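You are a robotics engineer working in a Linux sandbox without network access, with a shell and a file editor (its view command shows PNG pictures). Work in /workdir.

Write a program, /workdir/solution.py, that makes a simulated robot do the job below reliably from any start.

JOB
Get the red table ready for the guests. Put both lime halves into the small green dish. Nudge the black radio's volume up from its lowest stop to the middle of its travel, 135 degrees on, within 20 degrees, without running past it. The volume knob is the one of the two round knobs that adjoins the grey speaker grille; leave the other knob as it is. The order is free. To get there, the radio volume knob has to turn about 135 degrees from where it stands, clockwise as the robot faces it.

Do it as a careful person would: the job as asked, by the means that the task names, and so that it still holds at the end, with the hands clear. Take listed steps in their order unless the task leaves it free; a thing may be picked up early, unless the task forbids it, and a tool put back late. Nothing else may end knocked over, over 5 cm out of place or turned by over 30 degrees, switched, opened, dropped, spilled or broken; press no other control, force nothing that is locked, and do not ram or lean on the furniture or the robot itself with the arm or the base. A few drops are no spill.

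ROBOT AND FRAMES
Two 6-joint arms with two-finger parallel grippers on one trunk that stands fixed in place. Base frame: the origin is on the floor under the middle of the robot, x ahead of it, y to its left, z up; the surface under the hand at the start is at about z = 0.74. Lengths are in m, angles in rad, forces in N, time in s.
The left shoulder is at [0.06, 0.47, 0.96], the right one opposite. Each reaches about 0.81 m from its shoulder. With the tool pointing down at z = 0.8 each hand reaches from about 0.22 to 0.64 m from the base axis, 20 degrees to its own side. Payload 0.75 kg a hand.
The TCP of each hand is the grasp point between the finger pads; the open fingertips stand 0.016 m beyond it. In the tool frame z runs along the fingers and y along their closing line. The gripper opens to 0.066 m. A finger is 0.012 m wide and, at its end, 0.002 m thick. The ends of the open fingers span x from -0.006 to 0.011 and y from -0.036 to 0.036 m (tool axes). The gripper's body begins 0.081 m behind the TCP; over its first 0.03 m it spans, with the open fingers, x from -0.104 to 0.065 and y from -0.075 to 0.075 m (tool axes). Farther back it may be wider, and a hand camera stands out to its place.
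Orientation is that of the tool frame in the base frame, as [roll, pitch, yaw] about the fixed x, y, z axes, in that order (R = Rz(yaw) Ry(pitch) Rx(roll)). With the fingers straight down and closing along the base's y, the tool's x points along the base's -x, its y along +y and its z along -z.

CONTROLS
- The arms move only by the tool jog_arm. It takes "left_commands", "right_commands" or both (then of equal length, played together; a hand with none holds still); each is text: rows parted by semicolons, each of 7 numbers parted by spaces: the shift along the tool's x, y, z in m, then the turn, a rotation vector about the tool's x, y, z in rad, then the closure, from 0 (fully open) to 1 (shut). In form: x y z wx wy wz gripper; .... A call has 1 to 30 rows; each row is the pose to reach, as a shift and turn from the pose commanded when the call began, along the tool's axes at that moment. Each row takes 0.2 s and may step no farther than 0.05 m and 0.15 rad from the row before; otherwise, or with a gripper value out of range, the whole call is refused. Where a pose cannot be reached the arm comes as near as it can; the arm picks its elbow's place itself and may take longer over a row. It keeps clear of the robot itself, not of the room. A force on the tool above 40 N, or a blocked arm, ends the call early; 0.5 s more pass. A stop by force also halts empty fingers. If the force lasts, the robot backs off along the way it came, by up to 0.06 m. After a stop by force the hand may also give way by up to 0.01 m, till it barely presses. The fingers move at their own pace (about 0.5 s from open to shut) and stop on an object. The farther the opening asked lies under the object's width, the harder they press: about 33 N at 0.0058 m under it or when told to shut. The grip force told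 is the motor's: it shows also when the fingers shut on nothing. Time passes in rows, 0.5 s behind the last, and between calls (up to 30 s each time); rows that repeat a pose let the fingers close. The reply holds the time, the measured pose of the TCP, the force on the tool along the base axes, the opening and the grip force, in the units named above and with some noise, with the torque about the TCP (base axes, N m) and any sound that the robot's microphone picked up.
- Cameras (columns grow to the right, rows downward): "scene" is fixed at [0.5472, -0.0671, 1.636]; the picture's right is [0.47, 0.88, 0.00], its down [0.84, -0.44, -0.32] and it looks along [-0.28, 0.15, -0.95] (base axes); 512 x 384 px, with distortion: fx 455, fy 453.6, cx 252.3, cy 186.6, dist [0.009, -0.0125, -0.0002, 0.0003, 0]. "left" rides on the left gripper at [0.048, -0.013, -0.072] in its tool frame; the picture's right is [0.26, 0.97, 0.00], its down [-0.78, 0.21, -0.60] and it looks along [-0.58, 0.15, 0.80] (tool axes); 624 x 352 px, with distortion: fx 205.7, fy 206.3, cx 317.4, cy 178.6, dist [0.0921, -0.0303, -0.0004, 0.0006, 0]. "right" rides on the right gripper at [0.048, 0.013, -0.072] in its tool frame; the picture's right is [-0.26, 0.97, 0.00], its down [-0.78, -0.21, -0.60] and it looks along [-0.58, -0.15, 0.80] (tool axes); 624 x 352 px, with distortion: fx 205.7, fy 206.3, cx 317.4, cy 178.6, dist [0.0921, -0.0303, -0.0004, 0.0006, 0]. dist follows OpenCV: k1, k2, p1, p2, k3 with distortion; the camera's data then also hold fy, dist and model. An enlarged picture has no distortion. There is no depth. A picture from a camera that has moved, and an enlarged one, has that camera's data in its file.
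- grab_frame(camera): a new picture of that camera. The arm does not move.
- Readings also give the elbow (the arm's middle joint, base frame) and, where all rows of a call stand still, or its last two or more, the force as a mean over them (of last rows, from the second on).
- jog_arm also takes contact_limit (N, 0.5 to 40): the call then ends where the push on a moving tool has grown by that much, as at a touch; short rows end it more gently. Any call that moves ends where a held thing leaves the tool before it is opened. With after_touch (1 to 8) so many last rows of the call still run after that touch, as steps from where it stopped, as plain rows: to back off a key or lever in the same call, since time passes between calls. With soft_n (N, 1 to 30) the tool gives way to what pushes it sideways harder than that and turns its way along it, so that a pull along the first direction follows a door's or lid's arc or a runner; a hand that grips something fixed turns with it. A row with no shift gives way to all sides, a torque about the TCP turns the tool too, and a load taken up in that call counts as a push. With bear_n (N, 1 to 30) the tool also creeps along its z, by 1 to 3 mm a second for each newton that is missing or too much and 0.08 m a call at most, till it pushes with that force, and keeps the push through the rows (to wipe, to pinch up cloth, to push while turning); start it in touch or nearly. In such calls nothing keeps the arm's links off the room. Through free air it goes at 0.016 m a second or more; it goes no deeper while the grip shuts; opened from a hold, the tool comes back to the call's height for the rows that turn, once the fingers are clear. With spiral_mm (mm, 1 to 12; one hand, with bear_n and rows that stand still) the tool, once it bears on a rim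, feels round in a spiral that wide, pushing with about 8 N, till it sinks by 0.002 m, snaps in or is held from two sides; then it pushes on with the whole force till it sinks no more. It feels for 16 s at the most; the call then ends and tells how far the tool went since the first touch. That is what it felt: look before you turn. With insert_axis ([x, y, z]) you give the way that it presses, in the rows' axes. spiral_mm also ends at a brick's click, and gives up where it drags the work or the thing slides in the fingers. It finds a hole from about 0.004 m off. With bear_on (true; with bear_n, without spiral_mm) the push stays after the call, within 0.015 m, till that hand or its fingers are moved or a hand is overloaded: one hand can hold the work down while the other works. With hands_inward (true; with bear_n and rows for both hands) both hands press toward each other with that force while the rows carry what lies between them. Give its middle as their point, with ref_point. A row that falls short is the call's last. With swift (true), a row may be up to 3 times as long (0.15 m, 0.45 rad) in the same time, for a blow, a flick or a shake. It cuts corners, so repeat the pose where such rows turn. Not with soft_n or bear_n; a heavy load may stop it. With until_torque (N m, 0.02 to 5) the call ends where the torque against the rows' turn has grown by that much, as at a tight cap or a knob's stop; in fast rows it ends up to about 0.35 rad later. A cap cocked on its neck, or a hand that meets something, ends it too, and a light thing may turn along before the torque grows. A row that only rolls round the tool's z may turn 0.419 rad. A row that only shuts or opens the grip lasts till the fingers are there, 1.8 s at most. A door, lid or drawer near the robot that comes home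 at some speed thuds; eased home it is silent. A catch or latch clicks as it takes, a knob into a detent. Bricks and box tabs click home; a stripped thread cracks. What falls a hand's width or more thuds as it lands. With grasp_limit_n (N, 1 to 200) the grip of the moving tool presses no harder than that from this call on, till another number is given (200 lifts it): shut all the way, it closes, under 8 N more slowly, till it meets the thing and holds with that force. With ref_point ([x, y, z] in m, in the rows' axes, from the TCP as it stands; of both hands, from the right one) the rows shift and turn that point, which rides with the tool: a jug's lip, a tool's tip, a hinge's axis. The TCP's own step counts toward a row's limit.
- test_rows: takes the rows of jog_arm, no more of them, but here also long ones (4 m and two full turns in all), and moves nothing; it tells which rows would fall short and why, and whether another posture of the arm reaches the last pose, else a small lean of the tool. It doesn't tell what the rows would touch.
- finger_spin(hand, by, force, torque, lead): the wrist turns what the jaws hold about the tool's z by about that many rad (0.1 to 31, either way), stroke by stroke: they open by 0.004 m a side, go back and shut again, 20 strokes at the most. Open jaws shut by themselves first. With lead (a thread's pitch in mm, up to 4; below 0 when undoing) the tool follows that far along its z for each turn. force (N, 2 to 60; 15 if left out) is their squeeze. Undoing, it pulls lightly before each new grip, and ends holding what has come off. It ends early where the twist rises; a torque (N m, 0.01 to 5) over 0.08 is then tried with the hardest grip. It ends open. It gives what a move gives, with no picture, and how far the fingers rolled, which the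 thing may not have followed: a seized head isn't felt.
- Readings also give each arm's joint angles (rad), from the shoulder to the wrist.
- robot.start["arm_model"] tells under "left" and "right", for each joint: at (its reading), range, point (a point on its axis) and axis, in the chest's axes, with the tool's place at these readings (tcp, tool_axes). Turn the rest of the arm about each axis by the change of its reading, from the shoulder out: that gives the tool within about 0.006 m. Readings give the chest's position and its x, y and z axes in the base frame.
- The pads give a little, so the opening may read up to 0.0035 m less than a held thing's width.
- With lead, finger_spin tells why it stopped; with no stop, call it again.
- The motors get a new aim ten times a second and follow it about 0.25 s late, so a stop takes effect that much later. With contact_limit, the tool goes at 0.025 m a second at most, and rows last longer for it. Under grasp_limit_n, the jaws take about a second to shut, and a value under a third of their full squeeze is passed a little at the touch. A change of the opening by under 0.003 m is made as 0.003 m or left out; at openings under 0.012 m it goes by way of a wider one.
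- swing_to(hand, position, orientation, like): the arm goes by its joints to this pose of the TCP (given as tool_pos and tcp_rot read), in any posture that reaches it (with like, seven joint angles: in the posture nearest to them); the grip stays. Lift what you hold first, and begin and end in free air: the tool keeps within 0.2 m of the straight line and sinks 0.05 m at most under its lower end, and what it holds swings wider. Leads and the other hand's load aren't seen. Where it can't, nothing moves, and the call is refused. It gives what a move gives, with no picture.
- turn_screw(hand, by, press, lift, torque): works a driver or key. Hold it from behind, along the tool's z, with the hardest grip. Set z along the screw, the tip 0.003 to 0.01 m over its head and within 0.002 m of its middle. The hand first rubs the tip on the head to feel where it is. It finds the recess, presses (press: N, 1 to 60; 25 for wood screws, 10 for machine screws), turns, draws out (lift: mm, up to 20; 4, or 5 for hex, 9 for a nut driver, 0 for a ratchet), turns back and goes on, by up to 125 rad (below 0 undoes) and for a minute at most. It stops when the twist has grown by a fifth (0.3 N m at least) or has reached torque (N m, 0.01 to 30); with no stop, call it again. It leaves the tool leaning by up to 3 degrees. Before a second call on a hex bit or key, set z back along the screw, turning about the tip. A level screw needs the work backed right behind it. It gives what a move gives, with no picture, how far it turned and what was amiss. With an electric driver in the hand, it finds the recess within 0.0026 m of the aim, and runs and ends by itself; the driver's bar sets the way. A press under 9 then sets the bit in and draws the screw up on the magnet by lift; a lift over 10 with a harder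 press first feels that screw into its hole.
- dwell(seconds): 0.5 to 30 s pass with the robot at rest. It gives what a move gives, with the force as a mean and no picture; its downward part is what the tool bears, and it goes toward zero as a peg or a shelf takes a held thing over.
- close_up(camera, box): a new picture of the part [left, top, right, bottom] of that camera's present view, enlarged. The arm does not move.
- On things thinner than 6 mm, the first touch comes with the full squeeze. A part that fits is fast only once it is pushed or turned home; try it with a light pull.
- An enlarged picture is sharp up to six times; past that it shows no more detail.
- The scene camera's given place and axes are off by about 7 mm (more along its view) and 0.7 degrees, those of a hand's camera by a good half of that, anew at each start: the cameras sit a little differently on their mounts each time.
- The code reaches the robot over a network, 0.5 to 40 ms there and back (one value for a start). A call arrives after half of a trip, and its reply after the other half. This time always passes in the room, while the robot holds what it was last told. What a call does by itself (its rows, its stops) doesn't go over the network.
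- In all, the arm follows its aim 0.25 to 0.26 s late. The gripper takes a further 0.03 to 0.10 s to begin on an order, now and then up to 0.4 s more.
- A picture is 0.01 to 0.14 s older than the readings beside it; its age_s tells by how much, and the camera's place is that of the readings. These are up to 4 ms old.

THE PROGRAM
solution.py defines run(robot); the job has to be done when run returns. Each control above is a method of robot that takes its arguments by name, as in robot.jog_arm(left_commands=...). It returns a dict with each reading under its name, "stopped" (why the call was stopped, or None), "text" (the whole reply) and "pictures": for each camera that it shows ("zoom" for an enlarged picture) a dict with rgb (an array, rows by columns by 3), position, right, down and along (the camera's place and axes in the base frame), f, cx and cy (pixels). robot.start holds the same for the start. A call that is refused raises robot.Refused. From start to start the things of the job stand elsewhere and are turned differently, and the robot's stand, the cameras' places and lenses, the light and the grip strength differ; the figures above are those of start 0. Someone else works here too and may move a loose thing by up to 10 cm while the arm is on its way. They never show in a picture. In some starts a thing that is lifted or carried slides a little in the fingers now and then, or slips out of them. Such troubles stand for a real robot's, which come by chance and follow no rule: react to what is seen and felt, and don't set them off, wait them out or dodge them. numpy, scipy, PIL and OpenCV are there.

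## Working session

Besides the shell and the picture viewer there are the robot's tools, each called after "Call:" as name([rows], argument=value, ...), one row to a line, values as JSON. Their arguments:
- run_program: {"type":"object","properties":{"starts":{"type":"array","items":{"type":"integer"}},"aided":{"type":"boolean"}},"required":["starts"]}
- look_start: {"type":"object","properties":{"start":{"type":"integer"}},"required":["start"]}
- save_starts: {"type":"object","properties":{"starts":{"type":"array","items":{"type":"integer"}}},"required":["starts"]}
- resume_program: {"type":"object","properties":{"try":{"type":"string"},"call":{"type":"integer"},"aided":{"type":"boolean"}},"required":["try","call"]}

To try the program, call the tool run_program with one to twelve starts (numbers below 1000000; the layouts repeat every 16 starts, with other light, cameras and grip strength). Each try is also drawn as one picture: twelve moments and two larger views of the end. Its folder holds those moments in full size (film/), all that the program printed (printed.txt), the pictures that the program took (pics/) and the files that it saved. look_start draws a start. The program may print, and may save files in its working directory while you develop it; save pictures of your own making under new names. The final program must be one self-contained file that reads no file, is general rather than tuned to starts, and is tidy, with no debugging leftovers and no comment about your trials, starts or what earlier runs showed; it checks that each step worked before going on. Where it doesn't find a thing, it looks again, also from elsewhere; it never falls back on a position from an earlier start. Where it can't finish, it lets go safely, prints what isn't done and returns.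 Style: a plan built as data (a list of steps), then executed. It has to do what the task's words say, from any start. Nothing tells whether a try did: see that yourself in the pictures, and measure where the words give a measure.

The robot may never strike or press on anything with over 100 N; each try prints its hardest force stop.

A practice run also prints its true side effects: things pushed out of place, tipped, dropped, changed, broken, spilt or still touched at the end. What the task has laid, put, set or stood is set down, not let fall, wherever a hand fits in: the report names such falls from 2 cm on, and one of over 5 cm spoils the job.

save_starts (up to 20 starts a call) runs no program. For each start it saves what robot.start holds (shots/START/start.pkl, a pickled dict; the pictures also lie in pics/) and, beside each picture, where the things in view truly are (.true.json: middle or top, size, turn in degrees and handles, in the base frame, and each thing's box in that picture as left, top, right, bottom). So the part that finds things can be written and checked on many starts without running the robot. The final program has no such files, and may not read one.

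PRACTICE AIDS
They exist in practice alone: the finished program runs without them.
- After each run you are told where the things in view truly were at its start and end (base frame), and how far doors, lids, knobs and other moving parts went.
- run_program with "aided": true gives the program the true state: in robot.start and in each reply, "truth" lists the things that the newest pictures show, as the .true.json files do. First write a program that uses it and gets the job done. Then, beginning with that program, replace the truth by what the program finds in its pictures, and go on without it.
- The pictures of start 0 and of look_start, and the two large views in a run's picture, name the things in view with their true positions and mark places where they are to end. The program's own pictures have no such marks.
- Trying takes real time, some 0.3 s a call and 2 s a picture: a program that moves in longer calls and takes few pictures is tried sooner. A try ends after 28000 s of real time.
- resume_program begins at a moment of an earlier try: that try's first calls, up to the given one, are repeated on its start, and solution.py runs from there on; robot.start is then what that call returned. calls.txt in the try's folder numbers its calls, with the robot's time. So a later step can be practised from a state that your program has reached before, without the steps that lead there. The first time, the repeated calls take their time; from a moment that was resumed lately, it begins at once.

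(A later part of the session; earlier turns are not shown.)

```bash
cd /workdir; cat dev/p1_core.py
```

```text
from dataclasses import dataclass
from itertools import product

import cv2
import numpy as np
from scipy.ndimage import map_coordinates
from scipy.optimize import least_squares
from scipy.spatial.transform import Rotation

TABLE = 0.74
LIME_RADIUS, LIME_HEIGHT = 0.0205, 0.0187
DISH_RADIUS, DISH_HEIGHT = 0.050, 0.041
DISH_WALL = ([0.027, 0.034, 0.042, 0.0465], [0.004, 0.013, 0.027, 0.041])  # radii, heights
OPEN, RELEASE, TIP_LENGTH, TIP_HALF_WIDTH = 0.066, 0.046, 0.016, 0.006
LIME_FORCE, KNOB_FORCE = 6, 14
VOLUME_TURN = 135.0

# The radio's frame: origin in the volume knob's face, x into the radio, z up.
KNOB_RADIUS, KNOB_SPACING, KNOB_HEIGHT, POINTER_RISE = 0.0131, 0.0468, 0.056, 0.001
RADIO_DARK_BOX = np.array([(0.0135, -0.080, -0.035), (0.101, 0.178, 0.097)])
GRILLE = np.array([[0.0136, 0.0324, -0.0276], [0.0136, 0.1634, -0.0276],
                   [0.0136, 0.1634, 0.0808], [0.0136, 0.0324, 0.0808]])

PARK = np.array([0.27, 0.42, 1.03])
UP = np.array([0.0, 0.0, 1.0])
DOWN = np.diag([-1.0, 1.0, -1.0])


class Trouble(Exception):
    """A step cannot be finished as it was begun."""


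class Missed(Trouble):
    """A grasp did not take."""


class Stopped(Trouble):
    """The robot ended a move early."""


# ---------------------------------------------------------------- geometry

def rot(vector):
    return cv2.Rodrigues(np.asarray(vector, float))[0]


def rotvec(matrix):
    return Rotation.from_matrix(matrix).as_rotvec()


def unit(vector):
    return vector / np.linalg.norm(vector, axis=-1, keepdims=True)


def tool_axes(yaw=0.0, tilt=0.0, roll=0.0):
    """Fingers down, swung forward about their closing line by tilt; degrees."""
    yaw, tilt, roll = np.radians([yaw, tilt, roll])
    return rot([0, 0, yaw]) @ rot([0, -tilt, 0]) @ DOWN @ rot([0, 0, roll])


class Camera:
    """A picture with its pinhole model; lens distortion is taken out."""

    def __init__(self, picture):
        self.rgb = np.ascontiguousarray(picture["rgb"], np.uint8)
        self.position = np.array(picture["position"], float)
        axes = np.column_stack([picture[k] for k in ("right", "down", "along")])
        self.axes = Rotation.from_matrix(axes).as_matrix()
        self.focal = np.array([picture["f"], picture.get("fy", picture["f"])], float)
        self.centre = np.array([picture["cx"], picture["cy"]], float)
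        self.size = np.array(self.rgb.shape[1::-1])
        if "dist" in picture:
            matrix = np.eye(3)
            matrix[[0, 1], [0, 1]], matrix[:2, 2] = self.focal, self.centre
            self.rgb = cv2.undistort(self.rgb, matrix, np.array(picture["dist"], float))

    def project(self, points):
        local = (np.asarray(points) - self.position) @ self.axes
        return self.centre + self.focal * local[..., :2] / np.maximum(local[..., 2:], 1e-3)

    def rays(self, pixels):
        flat = (np.asarray(pixels, float) - self.centre) / self.focal
        return unit(np.concatenate([flat, np.ones_like(flat[..., :1])], -1)) @ self.axes.T

    def on_level(self, pixels, height):
        rays = self.rays(pixels)
        return self.position + rays * (height - self.position[2]) / np.minimum(rays[..., 2:], -1e-3)

    def inside(self, pixels, margin=2):
        return np.all((pixels >= margin) & (pixels <= self.size - 1 - margin), axis=-1)


# -------------------------------------------------------------------- arms

class Chain:
    """Forward and inverse kinematics from the robot's own arm model."""

    def __init__(self, start, hand):
        model = start["arm_model"][hand]
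        chest = np.array(start["chest position"])
        self.used = [i for i, axis in enumerate(model["axis"]) if np.linalg.norm(axis) > 0.5]
        self.at = np.array(model["at"])[self.used]
        self.limits = np.array(model["range"])[self.used]
        self.points = np.array(model["point"])[self.used] + chest
        self.axes = unit(np.array(model["axis"])[self.used])
        self.tcp = np.array(model["tcp"]) + chest
        self.tool = Rotation.from_matrix(np.array(model["tool_axes"]).T).as_matrix()
        self.shoulder, elbow, _, wrist = self.points[1:5]
        self.stretch = np.linalg.norm(elbow - self.shoulder) + np.linalg.norm(wrist - elbow)
        self.hand_length = np.linalg.norm(self.tcp - wrist)

    def slack(self, position, axes):
        """How much farther the arm could stretch from this pose."""
        return self.stretch - np.linalg.norm(position - self.hand_length * axes[:, 2] - self.shoulder)

    def forward(self, q):
        """The TCP, the tool's axes, and each joint's point and axis."""
        turn, shift, points, axes = np.eye(3), np.zeros(3), [], []
        for point, axis, angle in zip(self.points, self.axes, q - self.at):
            points.append(turn @ point + shift)
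            axes.append(turn @ axis)
            turn = turn @ rot(axis * angle)
            shift = points[-1] - turn @ point
        return turn @ self.tcp + shift, turn @ self.tool, np.array(points), np.array(axes)

    def inverse(self, position, axes, seed, margin):
        """Joint angles near seed for this pose, or None where it is out of reach."""
        q = np.array(seed, float)
        for _ in range(40):
            p, r, points, joint_axes = self.forward(q)
            error = np.r_[position - p, rotvec(axes @ r.T)]
            if np.abs(error).max() < 2e-5:
                q[5] = (q[5] + np.pi) % (2 * np.pi) - np.pi
                within = (q > self.limits[:, 0] + margin) & (q < self.limits[:, 1] - margin)
                return q if within.all() else None
            jac = np.vstack([np.cross(joint_axes, p - points).T, joint_axes.T])
            step = np.linalg.solve(jac.T @ jac + 1e-6 * np.eye(6), jac.T @ error)
            q += step * min(1.0, 0.4 / np.abs(step).max())
        return None

    def posture(self, position, axes, margin):
        """Joint angles for this pose in the posture that the arm had at the start, or None."""
        turn = self.tool.T @ axes
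        roll = np.arctan2(turn[1, 0] - turn[0, 1], turn[0, 0] + turn[1, 1])
        seed = self.at + np.eye(6)[5] * roll * np.sign(self.axes[5] @ self.tool[:, 2])
        return self.inverse(position, axes, seed, margin)


class Arm:
    """One arm with its hand and hand camera.

    Each joint trails its command by a friction band. The band is learnt from
    the moves made, and the command leads by it in the direction of travel.
    twist is how the hand is truly turned from its reading, about base axes, and
    mount is how far its camera sits from the stated place; pictures give both.
    """

    BAND = np.array([0.004, 0.017, 0.010, 0.005, 0.006, 0.007])

    def __init__(self, robot, hand):
        self.robot, self.hand = robot, hand
        self.side = 1.0 if hand == "left" else -1.0
        self.chain = Chain(robot.start, hand)
        self.band = np.array([-self.BAND, self.BAND])
        self.twist, self.mount = np.eye(3), None
        self.closure, self.load = 0.0, None
        self.read(robot.start)
        self.aim = self.q.copy()
        self.lens = Camera(robot.start["pictures"][hand])
        self.lens_place = self.r.T @ (self.lens.position - self.p)
        self.lens_axes = self.r.T @ self.lens.axes

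    def read(self, reply):
        self.reply = reply
        self.p = np.array(reply[self.hand + "_tool_pos"])
        read = Rotation.from_euler("xyz", reply[self.hand + "_tcp_rot"]).as_matrix()
        self.r = self.twist @ read
        q = np.array(reply[self.hand + "_joint angles"])[self.chain.used]
        exact = self.chain.inverse(self.p, read, q, -0.1)
        self.q = exact if exact is not None and np.abs(exact - q).max() < 0.03 else q
        self.width = reply[self.hand + "_gripper_width"]

    def joint_path(self, poses, step=0.03):
        """Joint angles along straight lines through the poses, or None if out of reach."""
        q, p, r, path = self.q, self.p, self.r, []
        for goal, axes in poses:
            turn = rotvec(r.T @ axes)
            count = int(np.ceil(max(np.linalg.norm(goal - p) / step,
                                    np.linalg.norm(turn) / min(4 * step, 0.1), 1)))
            for part in np.arange(1, count + 1) / count:
                before = q
                q = self.chain.inverse(p + part * (goal - p), self.twist.T @ r @ rot(part * turn), q, 0.03)
                if q is None or np.abs(q - before).max() > 0.6:
                    return None
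                path.append(q)
            p, r = goal, axes
        return path

    def way_round(self, position, axes):
        """The tool's axes at the thirds of a wide turn, the way that the wrist's range allows."""
        q = self.chain.posture(position, self.twist.T @ axes, 0.03)
        if q is None or abs(q[5] - self.q[5]) < 1.0:
            return []
        return [self.twist @ self.chain.forward(self.q + part * (q - self.q))[1] for part in (1 / 3, 2 / 3)]

    def follow(self, poses, step=0.03, free=True):
        """Goes through the poses; free tells that nothing is touched on the way."""
        path = self.joint_path(poses, step)
        if path is None:
            raise Trouble(f"the {self.hand} arm cannot reach")
        lead, before, aims = self.aim - self.q, self.q, []
        for q in path:
            last, before = q - before, q
            share = np.minimum(np.abs(last) / 0.003, 1)
            lead = lead + share * (np.where(last > 0, self.band[1], self.band[0]) - lead)
            aims.append(q + lead)
        for first in range(0, len(aims), 30):
            self.play(aims[first:first + 30])
        if free:
            for joint in np.flatnonzero(np.abs(last) > 0.006):
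                side = int(last[joint] > 0)
                self.band[side, joint] += 0.8 * (self.aim[joint] - self.q[joint] - self.band[side, joint])

    def move(self, position, axes, step=0.03, within=0.01):
        """A move through free air, repeated until the readings are that near."""
        for _ in range(4):
            self.follow([(position, axes)], step)
            if np.linalg.norm(self.p - position) < within:
                return

    def play(self, aims, **options):
        p, r = self.chain.forward(self.aim)[:2]
        rows = []
        for aim in aims:
            goal, axes = self.chain.forward(aim)[:2]
            row = (*(r.T @ (goal - p)), *rotvec(r.T @ axes), self.closure)
            rows.append(" ".join(f"{value:.5f}" for value in row))
        self.read(self.robot.jog_arm(**{self.hand + "_commands": ";".join(rows)}, **options))
        self.aim = aims[-1]
        if self.reply["stopped"] or np.abs(self.aim - self.q).max() > 0.12:
            self.aim, self.band = self.q.copy(), np.array([-self.BAND, self.BAND])
            raise Stopped(f"the {self.hand} arm stopped: {self.reply['stopped'] or 'it fell short'}")

    def grip(self, width, force=200):
        """Sets the opening; with width 0 the fingers shut on a thing with that force."""
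        self.closure = float(np.clip(1 - width / OPEN, 0, 1))
        self.play([self.aim], grasp_limit_n=force)

    def aimed(self, camera):
        """Gives a picture of the hand camera the place and axes that it truly has."""
        offset = 0 if self.mount is None else self.mount
        camera.position = self.p + self.r @ (self.lens_place + offset)
        camera.axes = self.r @ self.lens_axes
        return camera

    def look(self, point, radius):
        return self.aimed(zoom(self.robot, self.hand, self.aimed(self.lens), point, radius))

    def learn_twist(self, first, second):
        """From two sightings (TCP, thing) of one thing at rest; returns the turn this makes."""
        true = second[0] - first[0]
        seen = (first[1] - first[0]) - (second[1] - second[0])
        turn = rot(np.cross(unit(seen), unit(true)))
        twist = turn @ self.twist
        if (np.linalg.norm(true) < 0.04 or abs(np.linalg.norm(seen) / np.linalg.norm(true) - 1) > 0.1
                or seen @ true < 0 or np.linalg.norm(rotvec(twist)) > 0.2):
            return np.eye(3)
        self.set_twist(twist)
        return turn

    def set_twist(self, twist):
        self.twist = twist
        self.read(self.reply)


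def zoom(robot, name, camera, point, radius):
    """An enlarged picture that holds a ball of that radius about the point."""
    depth = max((point - camera.position) @ camera.axes[:, 2], 0.02)
    half = camera.size / camera.size[1] * camera.focal[0] * radius / depth
    half = np.clip(half, camera.size / 12, camera.size / 2)
    middle = np.clip(camera.project(point), half, camera.size - half)
    box = [int(round(value)) for value in (*(middle - half), *(middle + half))]
    return Camera(robot.close_up(camera=name, box=box)["pictures"]["zoom"])
```

```bash
cd /workdir; cat dev/p2_vision.py
```

```text
# ------------------------------------------------------------------ vision

def sample(image, pixels):
    return map_coordinates(image, [pixels[..., 1], pixels[..., 0]], order=1, mode="nearest")


def blur(image, sigma):
    return cv2.GaussianBlur(image.astype(np.float32), (0, 0), sigma)


def greenness(rgb):
    """From -1 on the red table to 1 on green things, whatever the light."""
    red, green, _ = np.moveaxis(blur(rgb, 1.0), -1, 0)
    return (green - red) / (green + red + 20)


def lack_of_blue(rgb):
    """High on peel and flesh, low on black and white things and on glare."""
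    _, green, blue = np.moveaxis(blur(rgb, 1.0), -1, 0)
    return (green - blue) / (green + 20)


def limeness(rgb):
    """High on lime, low on both the red table and the blue-green dish."""
    red, green, blue = np.moveaxis(blur(rgb, 1.0), -1, 0)
    return np.min([2 * greenness(rgb) + 0.3, (red - blue) / (green + 20), 2 * lack_of_blue(rgb) - 0.1], axis=0)


def redness(rgb):
    """From 0 on things that are not red to 1 on the bare table."""
    red, green, _ = np.moveaxis(blur(rgb, 0.8), -1, 0)
    return np.clip((red - green) / (0.75 * np.percentile(red - green, 90) + 5), 0, 1)


def paleness(rgb):
    return np.log(blur(rgb.min(axis=-1), 0.8) + 15)


def brightness(rgb):
    return np.log(blur(rgb, 1.0).max(axis=-1) + 12)


def ring(count):
    angles = np.arange(count) * 2 * np.pi / count
    return np.column_stack([np.cos(angles), np.sin(angles), np.zeros(count)])


def find_edges(camera, image, points, outward, reach):
    """Near each outline point, the pixel where the image falls most steeply outward."""
    pixels = camera.project(points)
    scale = camera.focal[0] / np.maximum((points - camera.position) @ camera.axes[:, 2], 0.02)
    tangent = camera.project(points + 1e-4 * outward[1]) - pixels
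    normal = unit(tangent[:, ::-1] * [1, -1] + 1e-12)
    normal *= np.sign(np.sum(normal * (camera.project(points + 1e-4 * outward[0]) - pixels), 1))[:, None]
    span = max(3.0, reach * np.median(scale))
    offsets = np.arange(-span, span + 0.1, 0.5)
    line = pixels[:, None] + offsets[:, None] * normal[:, None]
    fall = sample(image, line - 1.5 * normal[:, None]) - sample(image, line + 1.5 * normal[:, None])
    best = fall.argmax(axis=1)
    rows = np.arange(len(points))
    edges = line[rows, best]
    seen = camera.inside(edges, 4) & (best > 0) & (best < len(offsets) - 1)
    return edges, normal, np.where(seen, fall[rows, best], 0.0), scale


def fit_outline(camera, image, outline, guess, spread, contrast, reaches, tolerance=0.0008):
    """Fits a model's outline to the edges of an image.

    outline(values) gives points, with their outward and tangent directions;
    spread tells how far each value may plausibly lie from guess. Returns the
    values and, for each point, whether an edge confirms it.
    """
    values = np.array(guess, float)
    for reach in reaches:
        points, outward = outline(values)
        edges, normal, fall, scale = find_edges(camera, image, points, outward, reach)
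        strong = fall > contrast
        if strong.sum() < 8:
            return values, np.zeros(len(points), bool)
        slack = np.maximum(0.15 * reach * scale, 0.6)

        def gaps(trial):
            return np.sum((camera.project(outline(trial)[0]) - edges) * normal, axis=1)

        def residuals(trial):
            gap = (gaps(trial) / slack)[strong]
            return np.r_[np.sign(gap) * np.sqrt(np.log1p(gap ** 2)), (trial - guess) / spread]

        values = least_squares(residuals, values, x_scale=spread, max_nfev=15).x
    return values, strong & (np.abs(gaps(values)) < np.maximum(tolerance * scale, 1.2))


def round_spots(camera, image, middle, half, radius, contrast, count):
    """Likely centres of bright discs on the level of middle, best first."""
    pitch = radius / 16
    steps = np.arange(-half, half, pitch)
    points = middle + np.stack(np.meshgrid(steps, steps, [0.0], indexing="ij"), -1)[:, :, 0]
    pixels = camera.project(points)
    view = blur(sample(image, pixels), 0.8)
    slope = np.array(np.gradient(view)) * camera.inside(pixels)
    slope /= np.hypot(*slope) + contrast / 3
    offsets = np.mgrid[-22:23, -22:23].astype(np.float32)
    distance = np.hypot(*offsets) + 1e-6
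    votes = np.zeros_like(view)
    for size in (14.0, 15.5, 17.0, 18.5):
        band = np.exp(-0.5 * (distance - size) ** 2)
        kernels = -offsets / distance * band / band.sum()
        votes = np.maximum(votes, sum(cv2.filter2D(s.astype(np.float32), -1, k)
                                      for s, k in zip(slope, kernels)))
    peaks = np.argwhere((votes == cv2.dilate(votes, np.ones((13, 13)))) & (votes > 0.1))
    peaks = sorted(peaks, key=lambda peak: -votes[tuple(peak)])
    return [points[tuple(peak)] for peak in peaks[:count]]


ANY_LEAN = (None, np.array([0.05, 0.0]), *(0.9 * way[:2] for way in ring(8)))


def with_directions(points):
    tangent = unit(np.roll(points, -1, axis=0) - np.roll(points, 1, axis=0))
    return points, (unit(points - points.mean(axis=0)), tangent)


@dataclass(eq=False)
class Half:
    """A lime half on the table: flat on its cut face, or tumbled and resting on its dome.

    foot is the point of the table under the cut face's centre; lean is None
    when it lies flat, else the turn about x and y away from face up.
    """

    foot: np.ndarray
    lean: np.ndarray = None

    def frame(self):
        """The cut face's centre, and the matrix that maps the unit half ball onto the half."""
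        size = np.diag([LIME_RADIUS, LIME_RADIUS, LIME_HEIGHT])
        if self.lean is None:
            return self.foot, size
        shape = rot([*self.lean, 0]) @ DOWN @ size
        return self.foot + np.linalg.norm(shape[2]) * UP, shape

    def outline(self, eye):
        centre, shape = self.frame()
        view = np.linalg.solve(shape, eye - centre)
        across = unit(np.cross(view, [0.0, 1.0, 0.0]))
        points = ring(48)[:, :2] @ np.array([across, np.cross(unit(view), across)])
        points = view / (view @ view) + points * np.sqrt(max(1 - 1 / (view @ view), 0.01))
        points[:, 2] = np.maximum(points[:, 2], 0)
        return with_directions(centre + unit(points) @ shape.T)

    def surface(self):
        """Points all over the half, from its foot."""
        centre, shape = self.frame()
        ball = [ring(24) * part + UP * rise * np.sqrt(1 - part ** 2)
                for part in (1.0, 0.7, 0.35) for rise in (0, 1)]
        return centre - self.foot + np.vstack(ball) @ shape.T


def disc_values(camera, image, centre, shape, parts=(0.45, 0.65, 0.85)):
    return sample(image, camera.project(centre + np.vstack([ring(24) * part for part in parts]) @ shape.T))


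def fit_half(camera, image, half, depth_spread):
    """Refines a half; also gives the share of its outline that is seen."""
    flat = half.lean is None

    def build(values):
        return Half(values[:3], None if flat else values[3:])

    guess = half.foot if flat else np.r_[half.foot, half.lean]
    values, seen = fit_outline(camera, image, lambda trial: build(trial).outline(camera.position), guess,
                               [0.02, 0.02, depth_spread, 0.5, 0.5][:len(guess)], 0.06, (0.006, 0.004, 0.002))
    return build(values), seen.mean()


def rind_score(camera, pale, half):
    """Positive where the pale ring of the cut face shows, or does not, as the pose would have it."""
    centre, shape = half.frame()
    if half.lean is None:
        pixels = camera.project(half.outline(camera.position)[0])
        middle = pixels.mean(axis=0)
        rind, flesh = (np.median(sample(pale, middle + part * (pixels - middle))) for part in (0.92, 0.65))
        return float(0.2 - 2 * max(rind - flesh, 0))
    if shape[:, 2] @ (camera.position - centre) > 0:
        return 0.0
    rind, flesh = (np.median(disc_values(camera, pale, centre, shape, parts)) for parts in ([0.93], [0.5, 0.7]))
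    return float(np.clip(rind - flesh - 0.1, -0.3, 0.4))


def find_limes(camera, middle, half, depth_spread, least=0.6, leans=(None,)):
    """Lime halves around middle as (half, merit), best first; leans are the poses to try."""
    image, green, pale = limeness(camera.rgb), greenness(camera.rgb), paleness(camera.rgb)
    level = 0.003 if leans[0] is None else LIME_HEIGHT
    found = []
    for spot in round_spots(camera, image, middle + level * UP, half, LIME_RADIUS, 0.1, 6):
        if np.percentile(disc_values(camera, image, spot, LIME_RADIUS * np.eye(3)), 70) < 0.15:
            continue
        fits = []
        for lean in leans:
            rise = 0.003 if lean is None else LIME_HEIGHT
            foot = spot + (camera.position - spot) * (rise - level) / (camera.position - spot)[2] - rise * UP
            lime, share = fit_half(camera, image, Half(foot, lean), depth_spread)
            colour = np.percentile(disc_values(camera, green, *lime.frame()), 70)
            plausible = colour > 0 if lean is None else colour > -0.08 and np.linalg.norm(lime.lean) < 1.9
            if plausible and share >= least:
                fits.append((lime, share + rind_score(camera, pale, lime)))
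        found += sorted(fits, key=lambda fit: -fit[1])[:1]
    found.sort(key=lambda fit: -fit[1])
    return [fit for count, fit in enumerate(found)
            if all(np.linalg.norm(fit[0].foot - other.foot) > 0.02 for other, _ in found[:count])]


def lime_coloured(camera, half):
    return np.median(disc_values(camera, lack_of_blue(camera.rgb), *half.frame())) > 0.22


def find_dish(camera, middle, half, depth_spread, least=0.5):
    """The centre of the dish's rim and the share of the rim seen, or None."""
    image = greenness(camera.rgb)
    found = []
    for spot in round_spots(camera, image, middle, half, DISH_RADIUS, 0.1, 3):
        centre, seen = fit_outline(camera, image, lambda c: with_directions(c + ring(64) * DISH_RADIUS),
                                   spot, [0.03, 0.03, depth_spread], 0.12, (0.010, 0.005, 0.003), 0.0015)
        wall = sample(image, camera.project(centre + ring(64) * 0.85 * DISH_RADIUS))
        if seen.mean() >= least and np.median(wall[seen]) > 0.15:
            found.append((centre, seen.mean()))
    return max(found, key=lambda dish: dish[1], default=None)


def limes_in_dish(camera, rim):
    """How many halves the lime colour within the rim makes up."""
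    image = limeness(camera.rgb)
    steps = np.arange(-0.05, 0.05, 0.001)
    grid = np.stack(np.meshgrid(steps, steps, [0.0]), -1)[:, :, 0]
    pixels = camera.project(rim + grid - 0.025 * UP)
    within = np.linalg.norm(camera.on_level(pixels, rim[2]) - rim, axis=-1) < 0.9 * DISH_RADIUS
    wall = np.percentile(sample(image, camera.project(rim + ring(48) * 0.85 * DISH_RADIUS)), 40)
    mask = ((sample(image, pixels) > wall + 0.22) & within & camera.inside(pixels)).astype(np.uint8)
    mask = cv2.morphologyEx(mask, cv2.MORPH_OPEN, np.ones((4, 4)))
    patches = cv2.findContours(mask, cv2.RETR_EXTERNAL, cv2.CHAIN_APPROX_SIMPLE)[0]
    area = sum(cv2.contourArea(cv2.convexHull(patch)) for patch in patches) * 1e-6
    return int(np.searchsorted([0.4, 1.15], area / (np.pi * LIME_RADIUS ** 2)))


def mount_error(camera, position, axes, width):
    """How far the hand camera sits from its stated place, from the fingertips' corners."""
    shade = blur(camera.rgb.max(axis=-1), 0.8)
    rows, tips = [], []
    for side in (-1, 1):
        tip = position + axes @ [TIP_HALF_WIDTH, side * width / 2, TIP_LENGTH]
        pixel = camera.project(tip)
        columns, lines = np.meshgrid(*map(np.arange, camera.size))
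        scale = np.linalg.norm(camera.project(tip + 0.001 * axes[:, 1]) - pixel)
        window = np.hypot(columns - pixel[0], lines - pixel[1]) < 20 * scale
        if window.sum() < 500:
            return None
        dark, light = np.percentile(shade[window], [3, 60])
        mask = (window & (shade < dark + 0.38 * (light - dark))).astype(np.uint8)
        count, labels, stats, _ = cv2.connectedComponentsWithStats(
            cv2.morphologyEx(mask, cv2.MORPH_OPEN, np.ones((3, 3))))
        if count < 2:
            return None
        finger = np.argwhere(labels == 1 + stats[1:, cv2.CC_STAT_AREA].argmax())[:, ::-1]
        toward = unit(camera.project(tip + axes @ [0.002, -side * 0.001, 0]) - pixel)
        corner = finger[np.argsort(finger @ toward)[-4:]].mean(axis=0) + 1.5 * toward
        ray = camera.rays(corner)
        rows.append(np.eye(3) - np.outer(ray, ray))
        tips.append(rows[-1] @ (tip - camera.position))
    error = np.linalg.lstsq(np.vstack(rows), np.concatenate(tips), rcond=None)[0]
    misfit = np.linalg.norm(np.vstack(rows) @ error - np.concatenate(tips))
    return axes.T @ error if misfit < 0.0012 and np.linalg.norm(error) < 0.018 else None


def panel_model():
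    """Outlines of the volume knob, the other knob and the grille, in the radio's frame."""
    circle = ring(48)[:, [2, 0, 1]]
    points = [circle * KNOB_RADIUS, circle * KNOB_RADIUS - [0, KNOB_SPACING, 0]]
    tangents = [np.cross([1, 0, 0], circle)] * 2
    for corner, following in zip(GRILLE, np.roll(GRILLE, -1, axis=0)):
        points.append(corner + np.linspace(0.05, 0.95, 30)[:, None] * (following - corner))
        tangents.append(np.tile(unit(following - corner), (30, 1)))
    tangents = np.vstack(tangents)
    return np.vstack(points), np.cross(tangents, [1, 0, 0]), tangents


def fit_panel(camera, knob, axes, shift_spread, turn_spread, reaches):
    """Refines the radio's frame; also tells how much of each of its three outlines is seen."""
    points, outward, tangents = panel_model()

    def outline(values):
        turn = (rot(values[3:]) @ axes).T
        return values[:3] + points @ turn, (outward @ turn, tangents @ turn)

    values, seen = fit_outline(camera, brightness(camera.rgb), outline, np.r_[knob, 0, 0, 0],
                               np.repeat([shift_spread, turn_spread], 3), 0.12, reaches)
    return values[:3], rot(values[3:]) @ axes, np.array([s.mean() for s in np.split(seen, [48, 96])])


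def track_panel(camera, knob, axes, turn_spread, reach):
    """The radio's frame within twice reach of the given one, or None."""
    shifts = np.vstack([np.zeros(3), reach * ring(6), 2 * reach * ring(10)])[:, [2, 0, 1]]
    fits = [fit_panel(camera, knob + axes @ shift, axes, 0.02, turn_spread, (0.007, 0.004, 0.002))
            for shift in shifts]
    knob, axes, seen = max(fits, key=lambda fit: fit[2] @ [2, 1, 1])
    return (knob, axes) if seen[0] > 0.6 and (seen[1] > 0.2 or seen[2] > 0.15) else None


def grey_quadrangles(camera):
    """Four-cornered grey patches on a darker ground."""
    grey = blur(camera.rgb.min(axis=-1), 1.5)
    found = []
    for level in np.geomspace(14, 170, 16):
        mask = cv2.morphologyEx((grey > level).astype(np.uint8), cv2.MORPH_OPEN, np.ones((5, 5)))
        for contour in cv2.findContours(mask, cv2.RETR_LIST, cv2.CHAIN_APPROX_SIMPLE)[0]:
            hull, area = cv2.convexHull(contour), cv2.contourArea(contour)
            if area < 1000 or area < 0.7 * cv2.contourArea(hull):
                continue
            corners = cv2.approxPolyDP(hull, 0.04 * cv2.arcLength(hull, True), True)[:, 0].astype(float)
            if len(corners) == 4 and all(np.abs(corners.mean(0) - f.mean(0)).max() > 1.5 for f in found):
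                found.append(corners)
    return found


def find_radio(camera):
    """The radio's frame from its grille and the two knobs beside it, or None."""
    found = []
    for corners in grey_quadrangles(camera):
        rays = camera.rays(corners)
        way = unit(rays.mean(axis=0))
        if abs(way[2]) > 0.9:
            continue
        left = unit(np.cross(UP, way))
        order = np.argsort(np.arctan2(rays @ np.cross(way, left), rays @ left))
        corners, rays = corners[order], rays[order]
        distance = np.linalg.norm(GRILLE[2] - GRILLE[0]) / np.linalg.norm(rays[2] - rays[0])
        start = camera.position + distance * way - GRILLE.mean(axis=0)

        def residuals(values):
            pixels = camera.project(values[:3] + GRILLE @ rot(values[3:]).T)
            return np.r_[(pixels - corners).ravel() / 2, values[3:] / [0.08, 0.08, 0.5]]

        fit = least_squares(residuals, np.r_[start, 0, 0, 0], x_scale=0.05, max_nfev=30)
        if fit.cost < 40 and abs(fit.x[2] - TABLE - KNOB_HEIGHT) < 0.07:
            knob, axes, seen = fit_panel(camera, fit.x[:3], rot(fit.x[3:]), 0.03, 0.1,
                                         (0.008, 0.005, 0.003))
            if seen.min() > 0.55:
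                found.append((knob, axes, seen))
    return max(found, key=lambda radio: radio[2].sum(), default=None)


def radio_from_above(camera, knob, axes):
    """The radio's frame near the given one, from its dark outline on the table, or None."""
    image, rounding = redness(camera.rgb), 0.015
    box = np.array(list(product(*zip(RADIO_DARK_BOX[0] + rounding, RADIO_DARK_BOX[1] - rounding))))
    steps = np.arange(-0.046, 0.047, 0.002)
    shifts = np.array(list(product(steps, steps, [0.0])))
    best = (0.33, None)
    for yaw in np.radians(np.arange(-6, 7, 2)):
        turned = rot(yaw * UP) @ axes
        corners = knob + box @ turned.T
        order = cv2.convexHull(camera.project(corners).astype(np.float32), returnPoints=False)[:, 0]
        points, normals = [], []
        for corner, following in zip(corners[order], corners[np.roll(order, -1)]):
            normal = np.cross(following - corner, unit(corner - camera.position))
            parts = np.linspace(0, 1, int(np.linalg.norm(normal) / 0.01) + 2)
            points.append(corner + parts[:, None] * (following - corner))
            normals += [unit(normal) * np.sign(normal @ (corner - corners.mean(axis=0)))] * len(parts)
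        placed = shifts[:, None] + np.vstack(points)
        pixels = np.array([camera.project(placed + (rounding + side) * np.array(normals))
                           for side in (0.009, 0.003, -0.003, -0.009)])
        seen = camera.inside(pixels).all(axis=0)
        step = np.tensordot([0.5, 0.5, -0.5, -0.5], sample(image, pixels), 1)
        score = (step * seen).sum(axis=1) / np.maximum(seen.sum(axis=1), 35)
        best = max(best, (score.max(), (knob + shifts[score.argmax()], turned)), key=lambda entry: entry[0])
    return best[1]


def pointer_angle(camera, knob, axes):
    """Degrees clockwise from upright of the pale line on a knob's face, or None."""
    image = paleness(camera.rgb)
    angles = np.arange(-90.0, 270.0)
    sine, cosine = np.sin(np.radians(angles)), np.cos(np.radians(angles))
    along = np.column_stack([0 * sine, -sine, cosine])[:, None] @ axes.T
    across = np.column_stack([0 * sine, cosine, sine])[:, None] @ axes.T
    line = knob - POINTER_RISE * axes[:, 0] + np.linspace(0.0050, 0.0095, 10)[:, None] * along

    def strip(offset):
        return sample(image, camera.project(line + offset * across))

    middle = (strip(-0.0006) + strip(0.0) + strip(0.0006)) / 3
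    ridge = (middle - np.maximum(strip(-0.0020), strip(0.0020))).mean(axis=1)
    best = ridge.argmax()
    near = np.abs(angles - angles[best]) < 25
    weights = np.maximum(ridge - 0.5 * ridge[best], 0) * near + 1e-12
    distinct = ridge[best] - max(ridge[~near].max(), 0) > 0.12
    return float(weights @ angles / weights.sum()) if distinct else None
```

```bash
cd /workdir; cat dev/p3_room.py
```

```text
# --------------------------------------------------------------- clearance

def box_points(low, high):
    sides = [np.linspace(a, b, int(np.ceil((b - a) / 0.028)) + 1) for a, b in zip(low, high)]
    return np.array(list(product(*sides)))


def box_distance(points, low, high):
    beyond = np.maximum(low - points, points - high)
    return np.linalg.norm(np.maximum(beyond, 0), axis=1) + np.minimum(beyond.max(axis=1), 0)


def finger_points(width):
    """Corners of the tapering fingers in the tool frame."""
    return np.array([(edge * (TIP_HALF_WIDTH + 0.37 * back),
                      side * (width / 2 + outer * (0.002 + 0.42 * back)), TIP_LENGTH - back)
                     for back in np.arange(0, 0.067, 0.006)
                     for edge, side, outer in product((-1, 1), (-1, 1), (0, 1))])


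HAND_BODY = np.vstack([box_points(*box) for box in (
    ((-0.030, -0.078, -0.097), (0.030, 0.078, -0.072)),
    ((0.030, -0.025, -0.090), (0.065, 0.025, -0.060)),
    ((-0.115, -0.028, -0.135), (-0.030, 0.028, -0.085)),
    ((-0.035, -0.035, -0.240), (0.035, 0.035, -0.100)))])
RADIO_BOXES = np.array([((0.013, -0.078, -0.060), (0.102, 0.182, 0.096)),
                        ((-0.001, -0.062, -0.015), (0.016, 0.015, 0.015)),
                        ((0.048, -0.040, 0.090), (0.070, 0.145, 0.137))])
LIFTS = (0.0, 0.03, 0.07, 0.12, 0.18)
TRUNK_BOX = np.array([(-0.5, -0.7, 0.0), (0.185, 0.7, 0.83)])


def degrees_apart(first, second):
    return abs((first - second + 180) % 360 - 180)


@dataclass(order=True)
class Stance:
    """A way to hold the hand over a spot, in degrees; merit is its room less its drawbacks."""

    merit: float
    yaw: int
    tilt: int

    @property
    def axes(self):
        return tool_axes(self.yaw, self.tilt)


class Room:
    """Where the things were last seen, and how much room a hand has among them."""

    def __init__(self):
        self.radio = self.dish = self.bare = None
        self.limes, self.lying = [], np.zeros(3)

    def clearance(self, position, axes, width, spare=None):
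        """The hand's least distance from all things but spare, less what is unsure."""
        points = position + np.vstack([HAND_BODY, finger_points(width)]) @ axes.T
        gaps = [box_distance(points, *TRUNK_BOX).min(), points[:len(HAND_BODY), 2].min() - TABLE]
        if self.radio is not None:
            local = (points - self.radio[0]) @ self.radio[1]
            gaps += [0.6 * box_distance(local, *box).min() - 0.004 for box in RADIO_BOXES]
        things = [(lime.foot, LIME_RADIUS, lime.surface()[:, 2].max())
                  for lime in self.limes if lime is not spare]
        if self.dish is not None and self.dish is not spare:
            things.append((self.dish, DISH_RADIUS + 0.002, DISH_HEIGHT))
        for centre, radius, height in things:
            aside = np.linalg.norm((points - centre)[:, :2], axis=1) - radius
            gaps.append(np.maximum(aside, points[:, 2] - TABLE - height).min())
        return min(gaps)

    def cluttered(self, points):
        """The share of these points of the table that is not bare in the scene picture."""
        camera, image = self.bare
        return np.mean(sample(image, camera.project(points)) < 0.35)

    def stances(self, arm, spot, width, spare=None):
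        """Stances that bring the fingertips to spot: the best of each tilt and quarter turn.

        spare is the thing at spot; a leaning half is taken along its level diameter.
        """
        away = spot - arm.chain.shoulder
        bearing = np.degrees(np.arctan2(away[1], away[0]))
        dome = unit(spare.frame()[1][:, 2]) if isinstance(spare, Half) else UP
        found = []
        for tilt, quarter in product(range(-32, 41, 8), (-180, -90, 0, 90)):
            ranked = []
            for yaw in range(quarter, quarter + 90, 10):
                axes = tool_axes(yaw, tilt)
                poses = [spot - (TIP_LENGTH + back) * axes[:, 2] for back in (0, 0.06, 0.12)]
                slack = min(arm.chain.slack(pose, axes) for pose in poses)
                askew = abs(dome @ axes[:, 1])
                if slack < 0.028 or askew > 0.45:
                    continue
                room = min(self.clearance(pose, axes, width, spare) for pose in poses)
                tips = spot + np.outer([-0.040, -0.035, -0.030, 0.030, 0.035, 0.040], axes[:, 1])
                cost = (0.0003 * abs(tilt) + 0.00005 * degrees_apart(yaw, bearing / 2) + 0.05 * askew
                        + 0.5 * max(0.05 - slack, 0) + 0.02 * self.cluttered(tips) * (width == OPEN))
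                if room > -0.005:
                    ranked.append((Stance(min(4 * room, room, 0.022) - cost, yaw, tilt), poses))
            for stance, poses in sorted(ranked, key=lambda entry: entry[0], reverse=True):
                if all(arm.chain.posture(pose, stance.axes, 0.2) is not None for pose in poses):
                    found.append(stance)
                    break
        return found

    def route(self, arm, goal, axes, spare, lifts):
        """Poses that lead to the goal by the least detour that keeps clear, or None."""
        wanted = min(0.02, self.clearance(arm.p, arm.r, arm.width, spare) - 0.003,
                     self.clearance(goal, axes, arm.width, spare) - 0.003)
        pulls = [np.zeros(3)] + [size * unit(np.array(way)) for size in (0.05, 0.10)
                                 for way in ((-1.0, 0, 0), (-0.6, arm.side, 0))]
        turns = arm.way_round(goal, axes)
        best = (-0.015, None)
        for lift, pull in sorted(product(lifts, pulls), key=lambda d: d[0] + np.linalg.norm(d[1])):
            top = min(arm.p[2], goal[2]) + lift
            first, last = (np.r_[(p + pull)[:2], max(p[2], top)] for p in (arm.p, goal))
            poses = [(first + part / 3 * (last - first), turn) for part, turn in enumerate(turns, 1)]
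            if lift or pull.any():
                poses = [(first, arm.r), *poses, (last, axes)]
            poses.append((goal, axes))
            path = arm.joint_path(poses)
            if path is None:
                continue
            stops = [arm.chain.forward(q)[:2] for q in path]
            if min(arm.chain.slack(p, r) for p, r in stops) < min(0.018, arm.chain.slack(arm.p, arm.r) - 0.003):
                continue
            room = min(self.clearance(p, arm.twist @ r, arm.width, spare) for p, r in stops) - wanted
            if room >= 0:
                return poses
            best = max(best, (room, poses), key=lambda entry: entry[0])
        return best[1]


def resting_place(axes, load, lying):
    """Where, from the dish's foot, the held half's foot goes low and leaves the other room.

    lying is the place of the half that is already there, or None.
    """
    points = np.vstack([load.surface, finger_points(RELEASE) - load.place]) @ axes.T
    steps = np.arange(-0.024, 0.0241, 0.002)
    spots = np.array([(x, y, 0.0) for x, y in product(steps, steps) if np.hypot(x, y) < 0.0245])
    placed = spots[:, None] + points
    floor = np.interp(np.linalg.norm(placed[..., :2], axis=-1) + 0.001, *DISH_WALL)
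    if lying is not None:
        off = np.linalg.norm((placed - lying)[..., :2], axis=-1) / (LIME_RADIUS + 0.001)
        dome = DISH_WALL[1][0] + LIME_HEIGHT * np.sqrt(np.maximum(1 - off ** 2, 0))
        floor = np.maximum(floor, np.where(off < 1, dome, 0))
    spots[:, 2] = (floor - placed[..., 2]).max(axis=1)
    apart = np.linalg.norm((spots - (0 if lying is None else lying))[:, :2], axis=1)
    return spots[np.argmin(spots[:, 2] - 0.6 * apart)]


def best_put(stances, held):
    """The stance over the dish that turns the held half little and keeps the rim in view, or None."""
    def cost(put):
        steep = max(0.0015 * (put.tilt - 16), 0.0008 * (-put.tilt - 16), 0)
        return steep + 0.0005 * abs(put.tilt - held.tilt) + 0.00004 * degrees_apart(put.yaw, held.yaw)

    return max((Stance(put.merit - cost(put), put.yaw, put.tilt)
                for put in stances if abs(put.tilt - held.tilt) <= 32), default=None)
```

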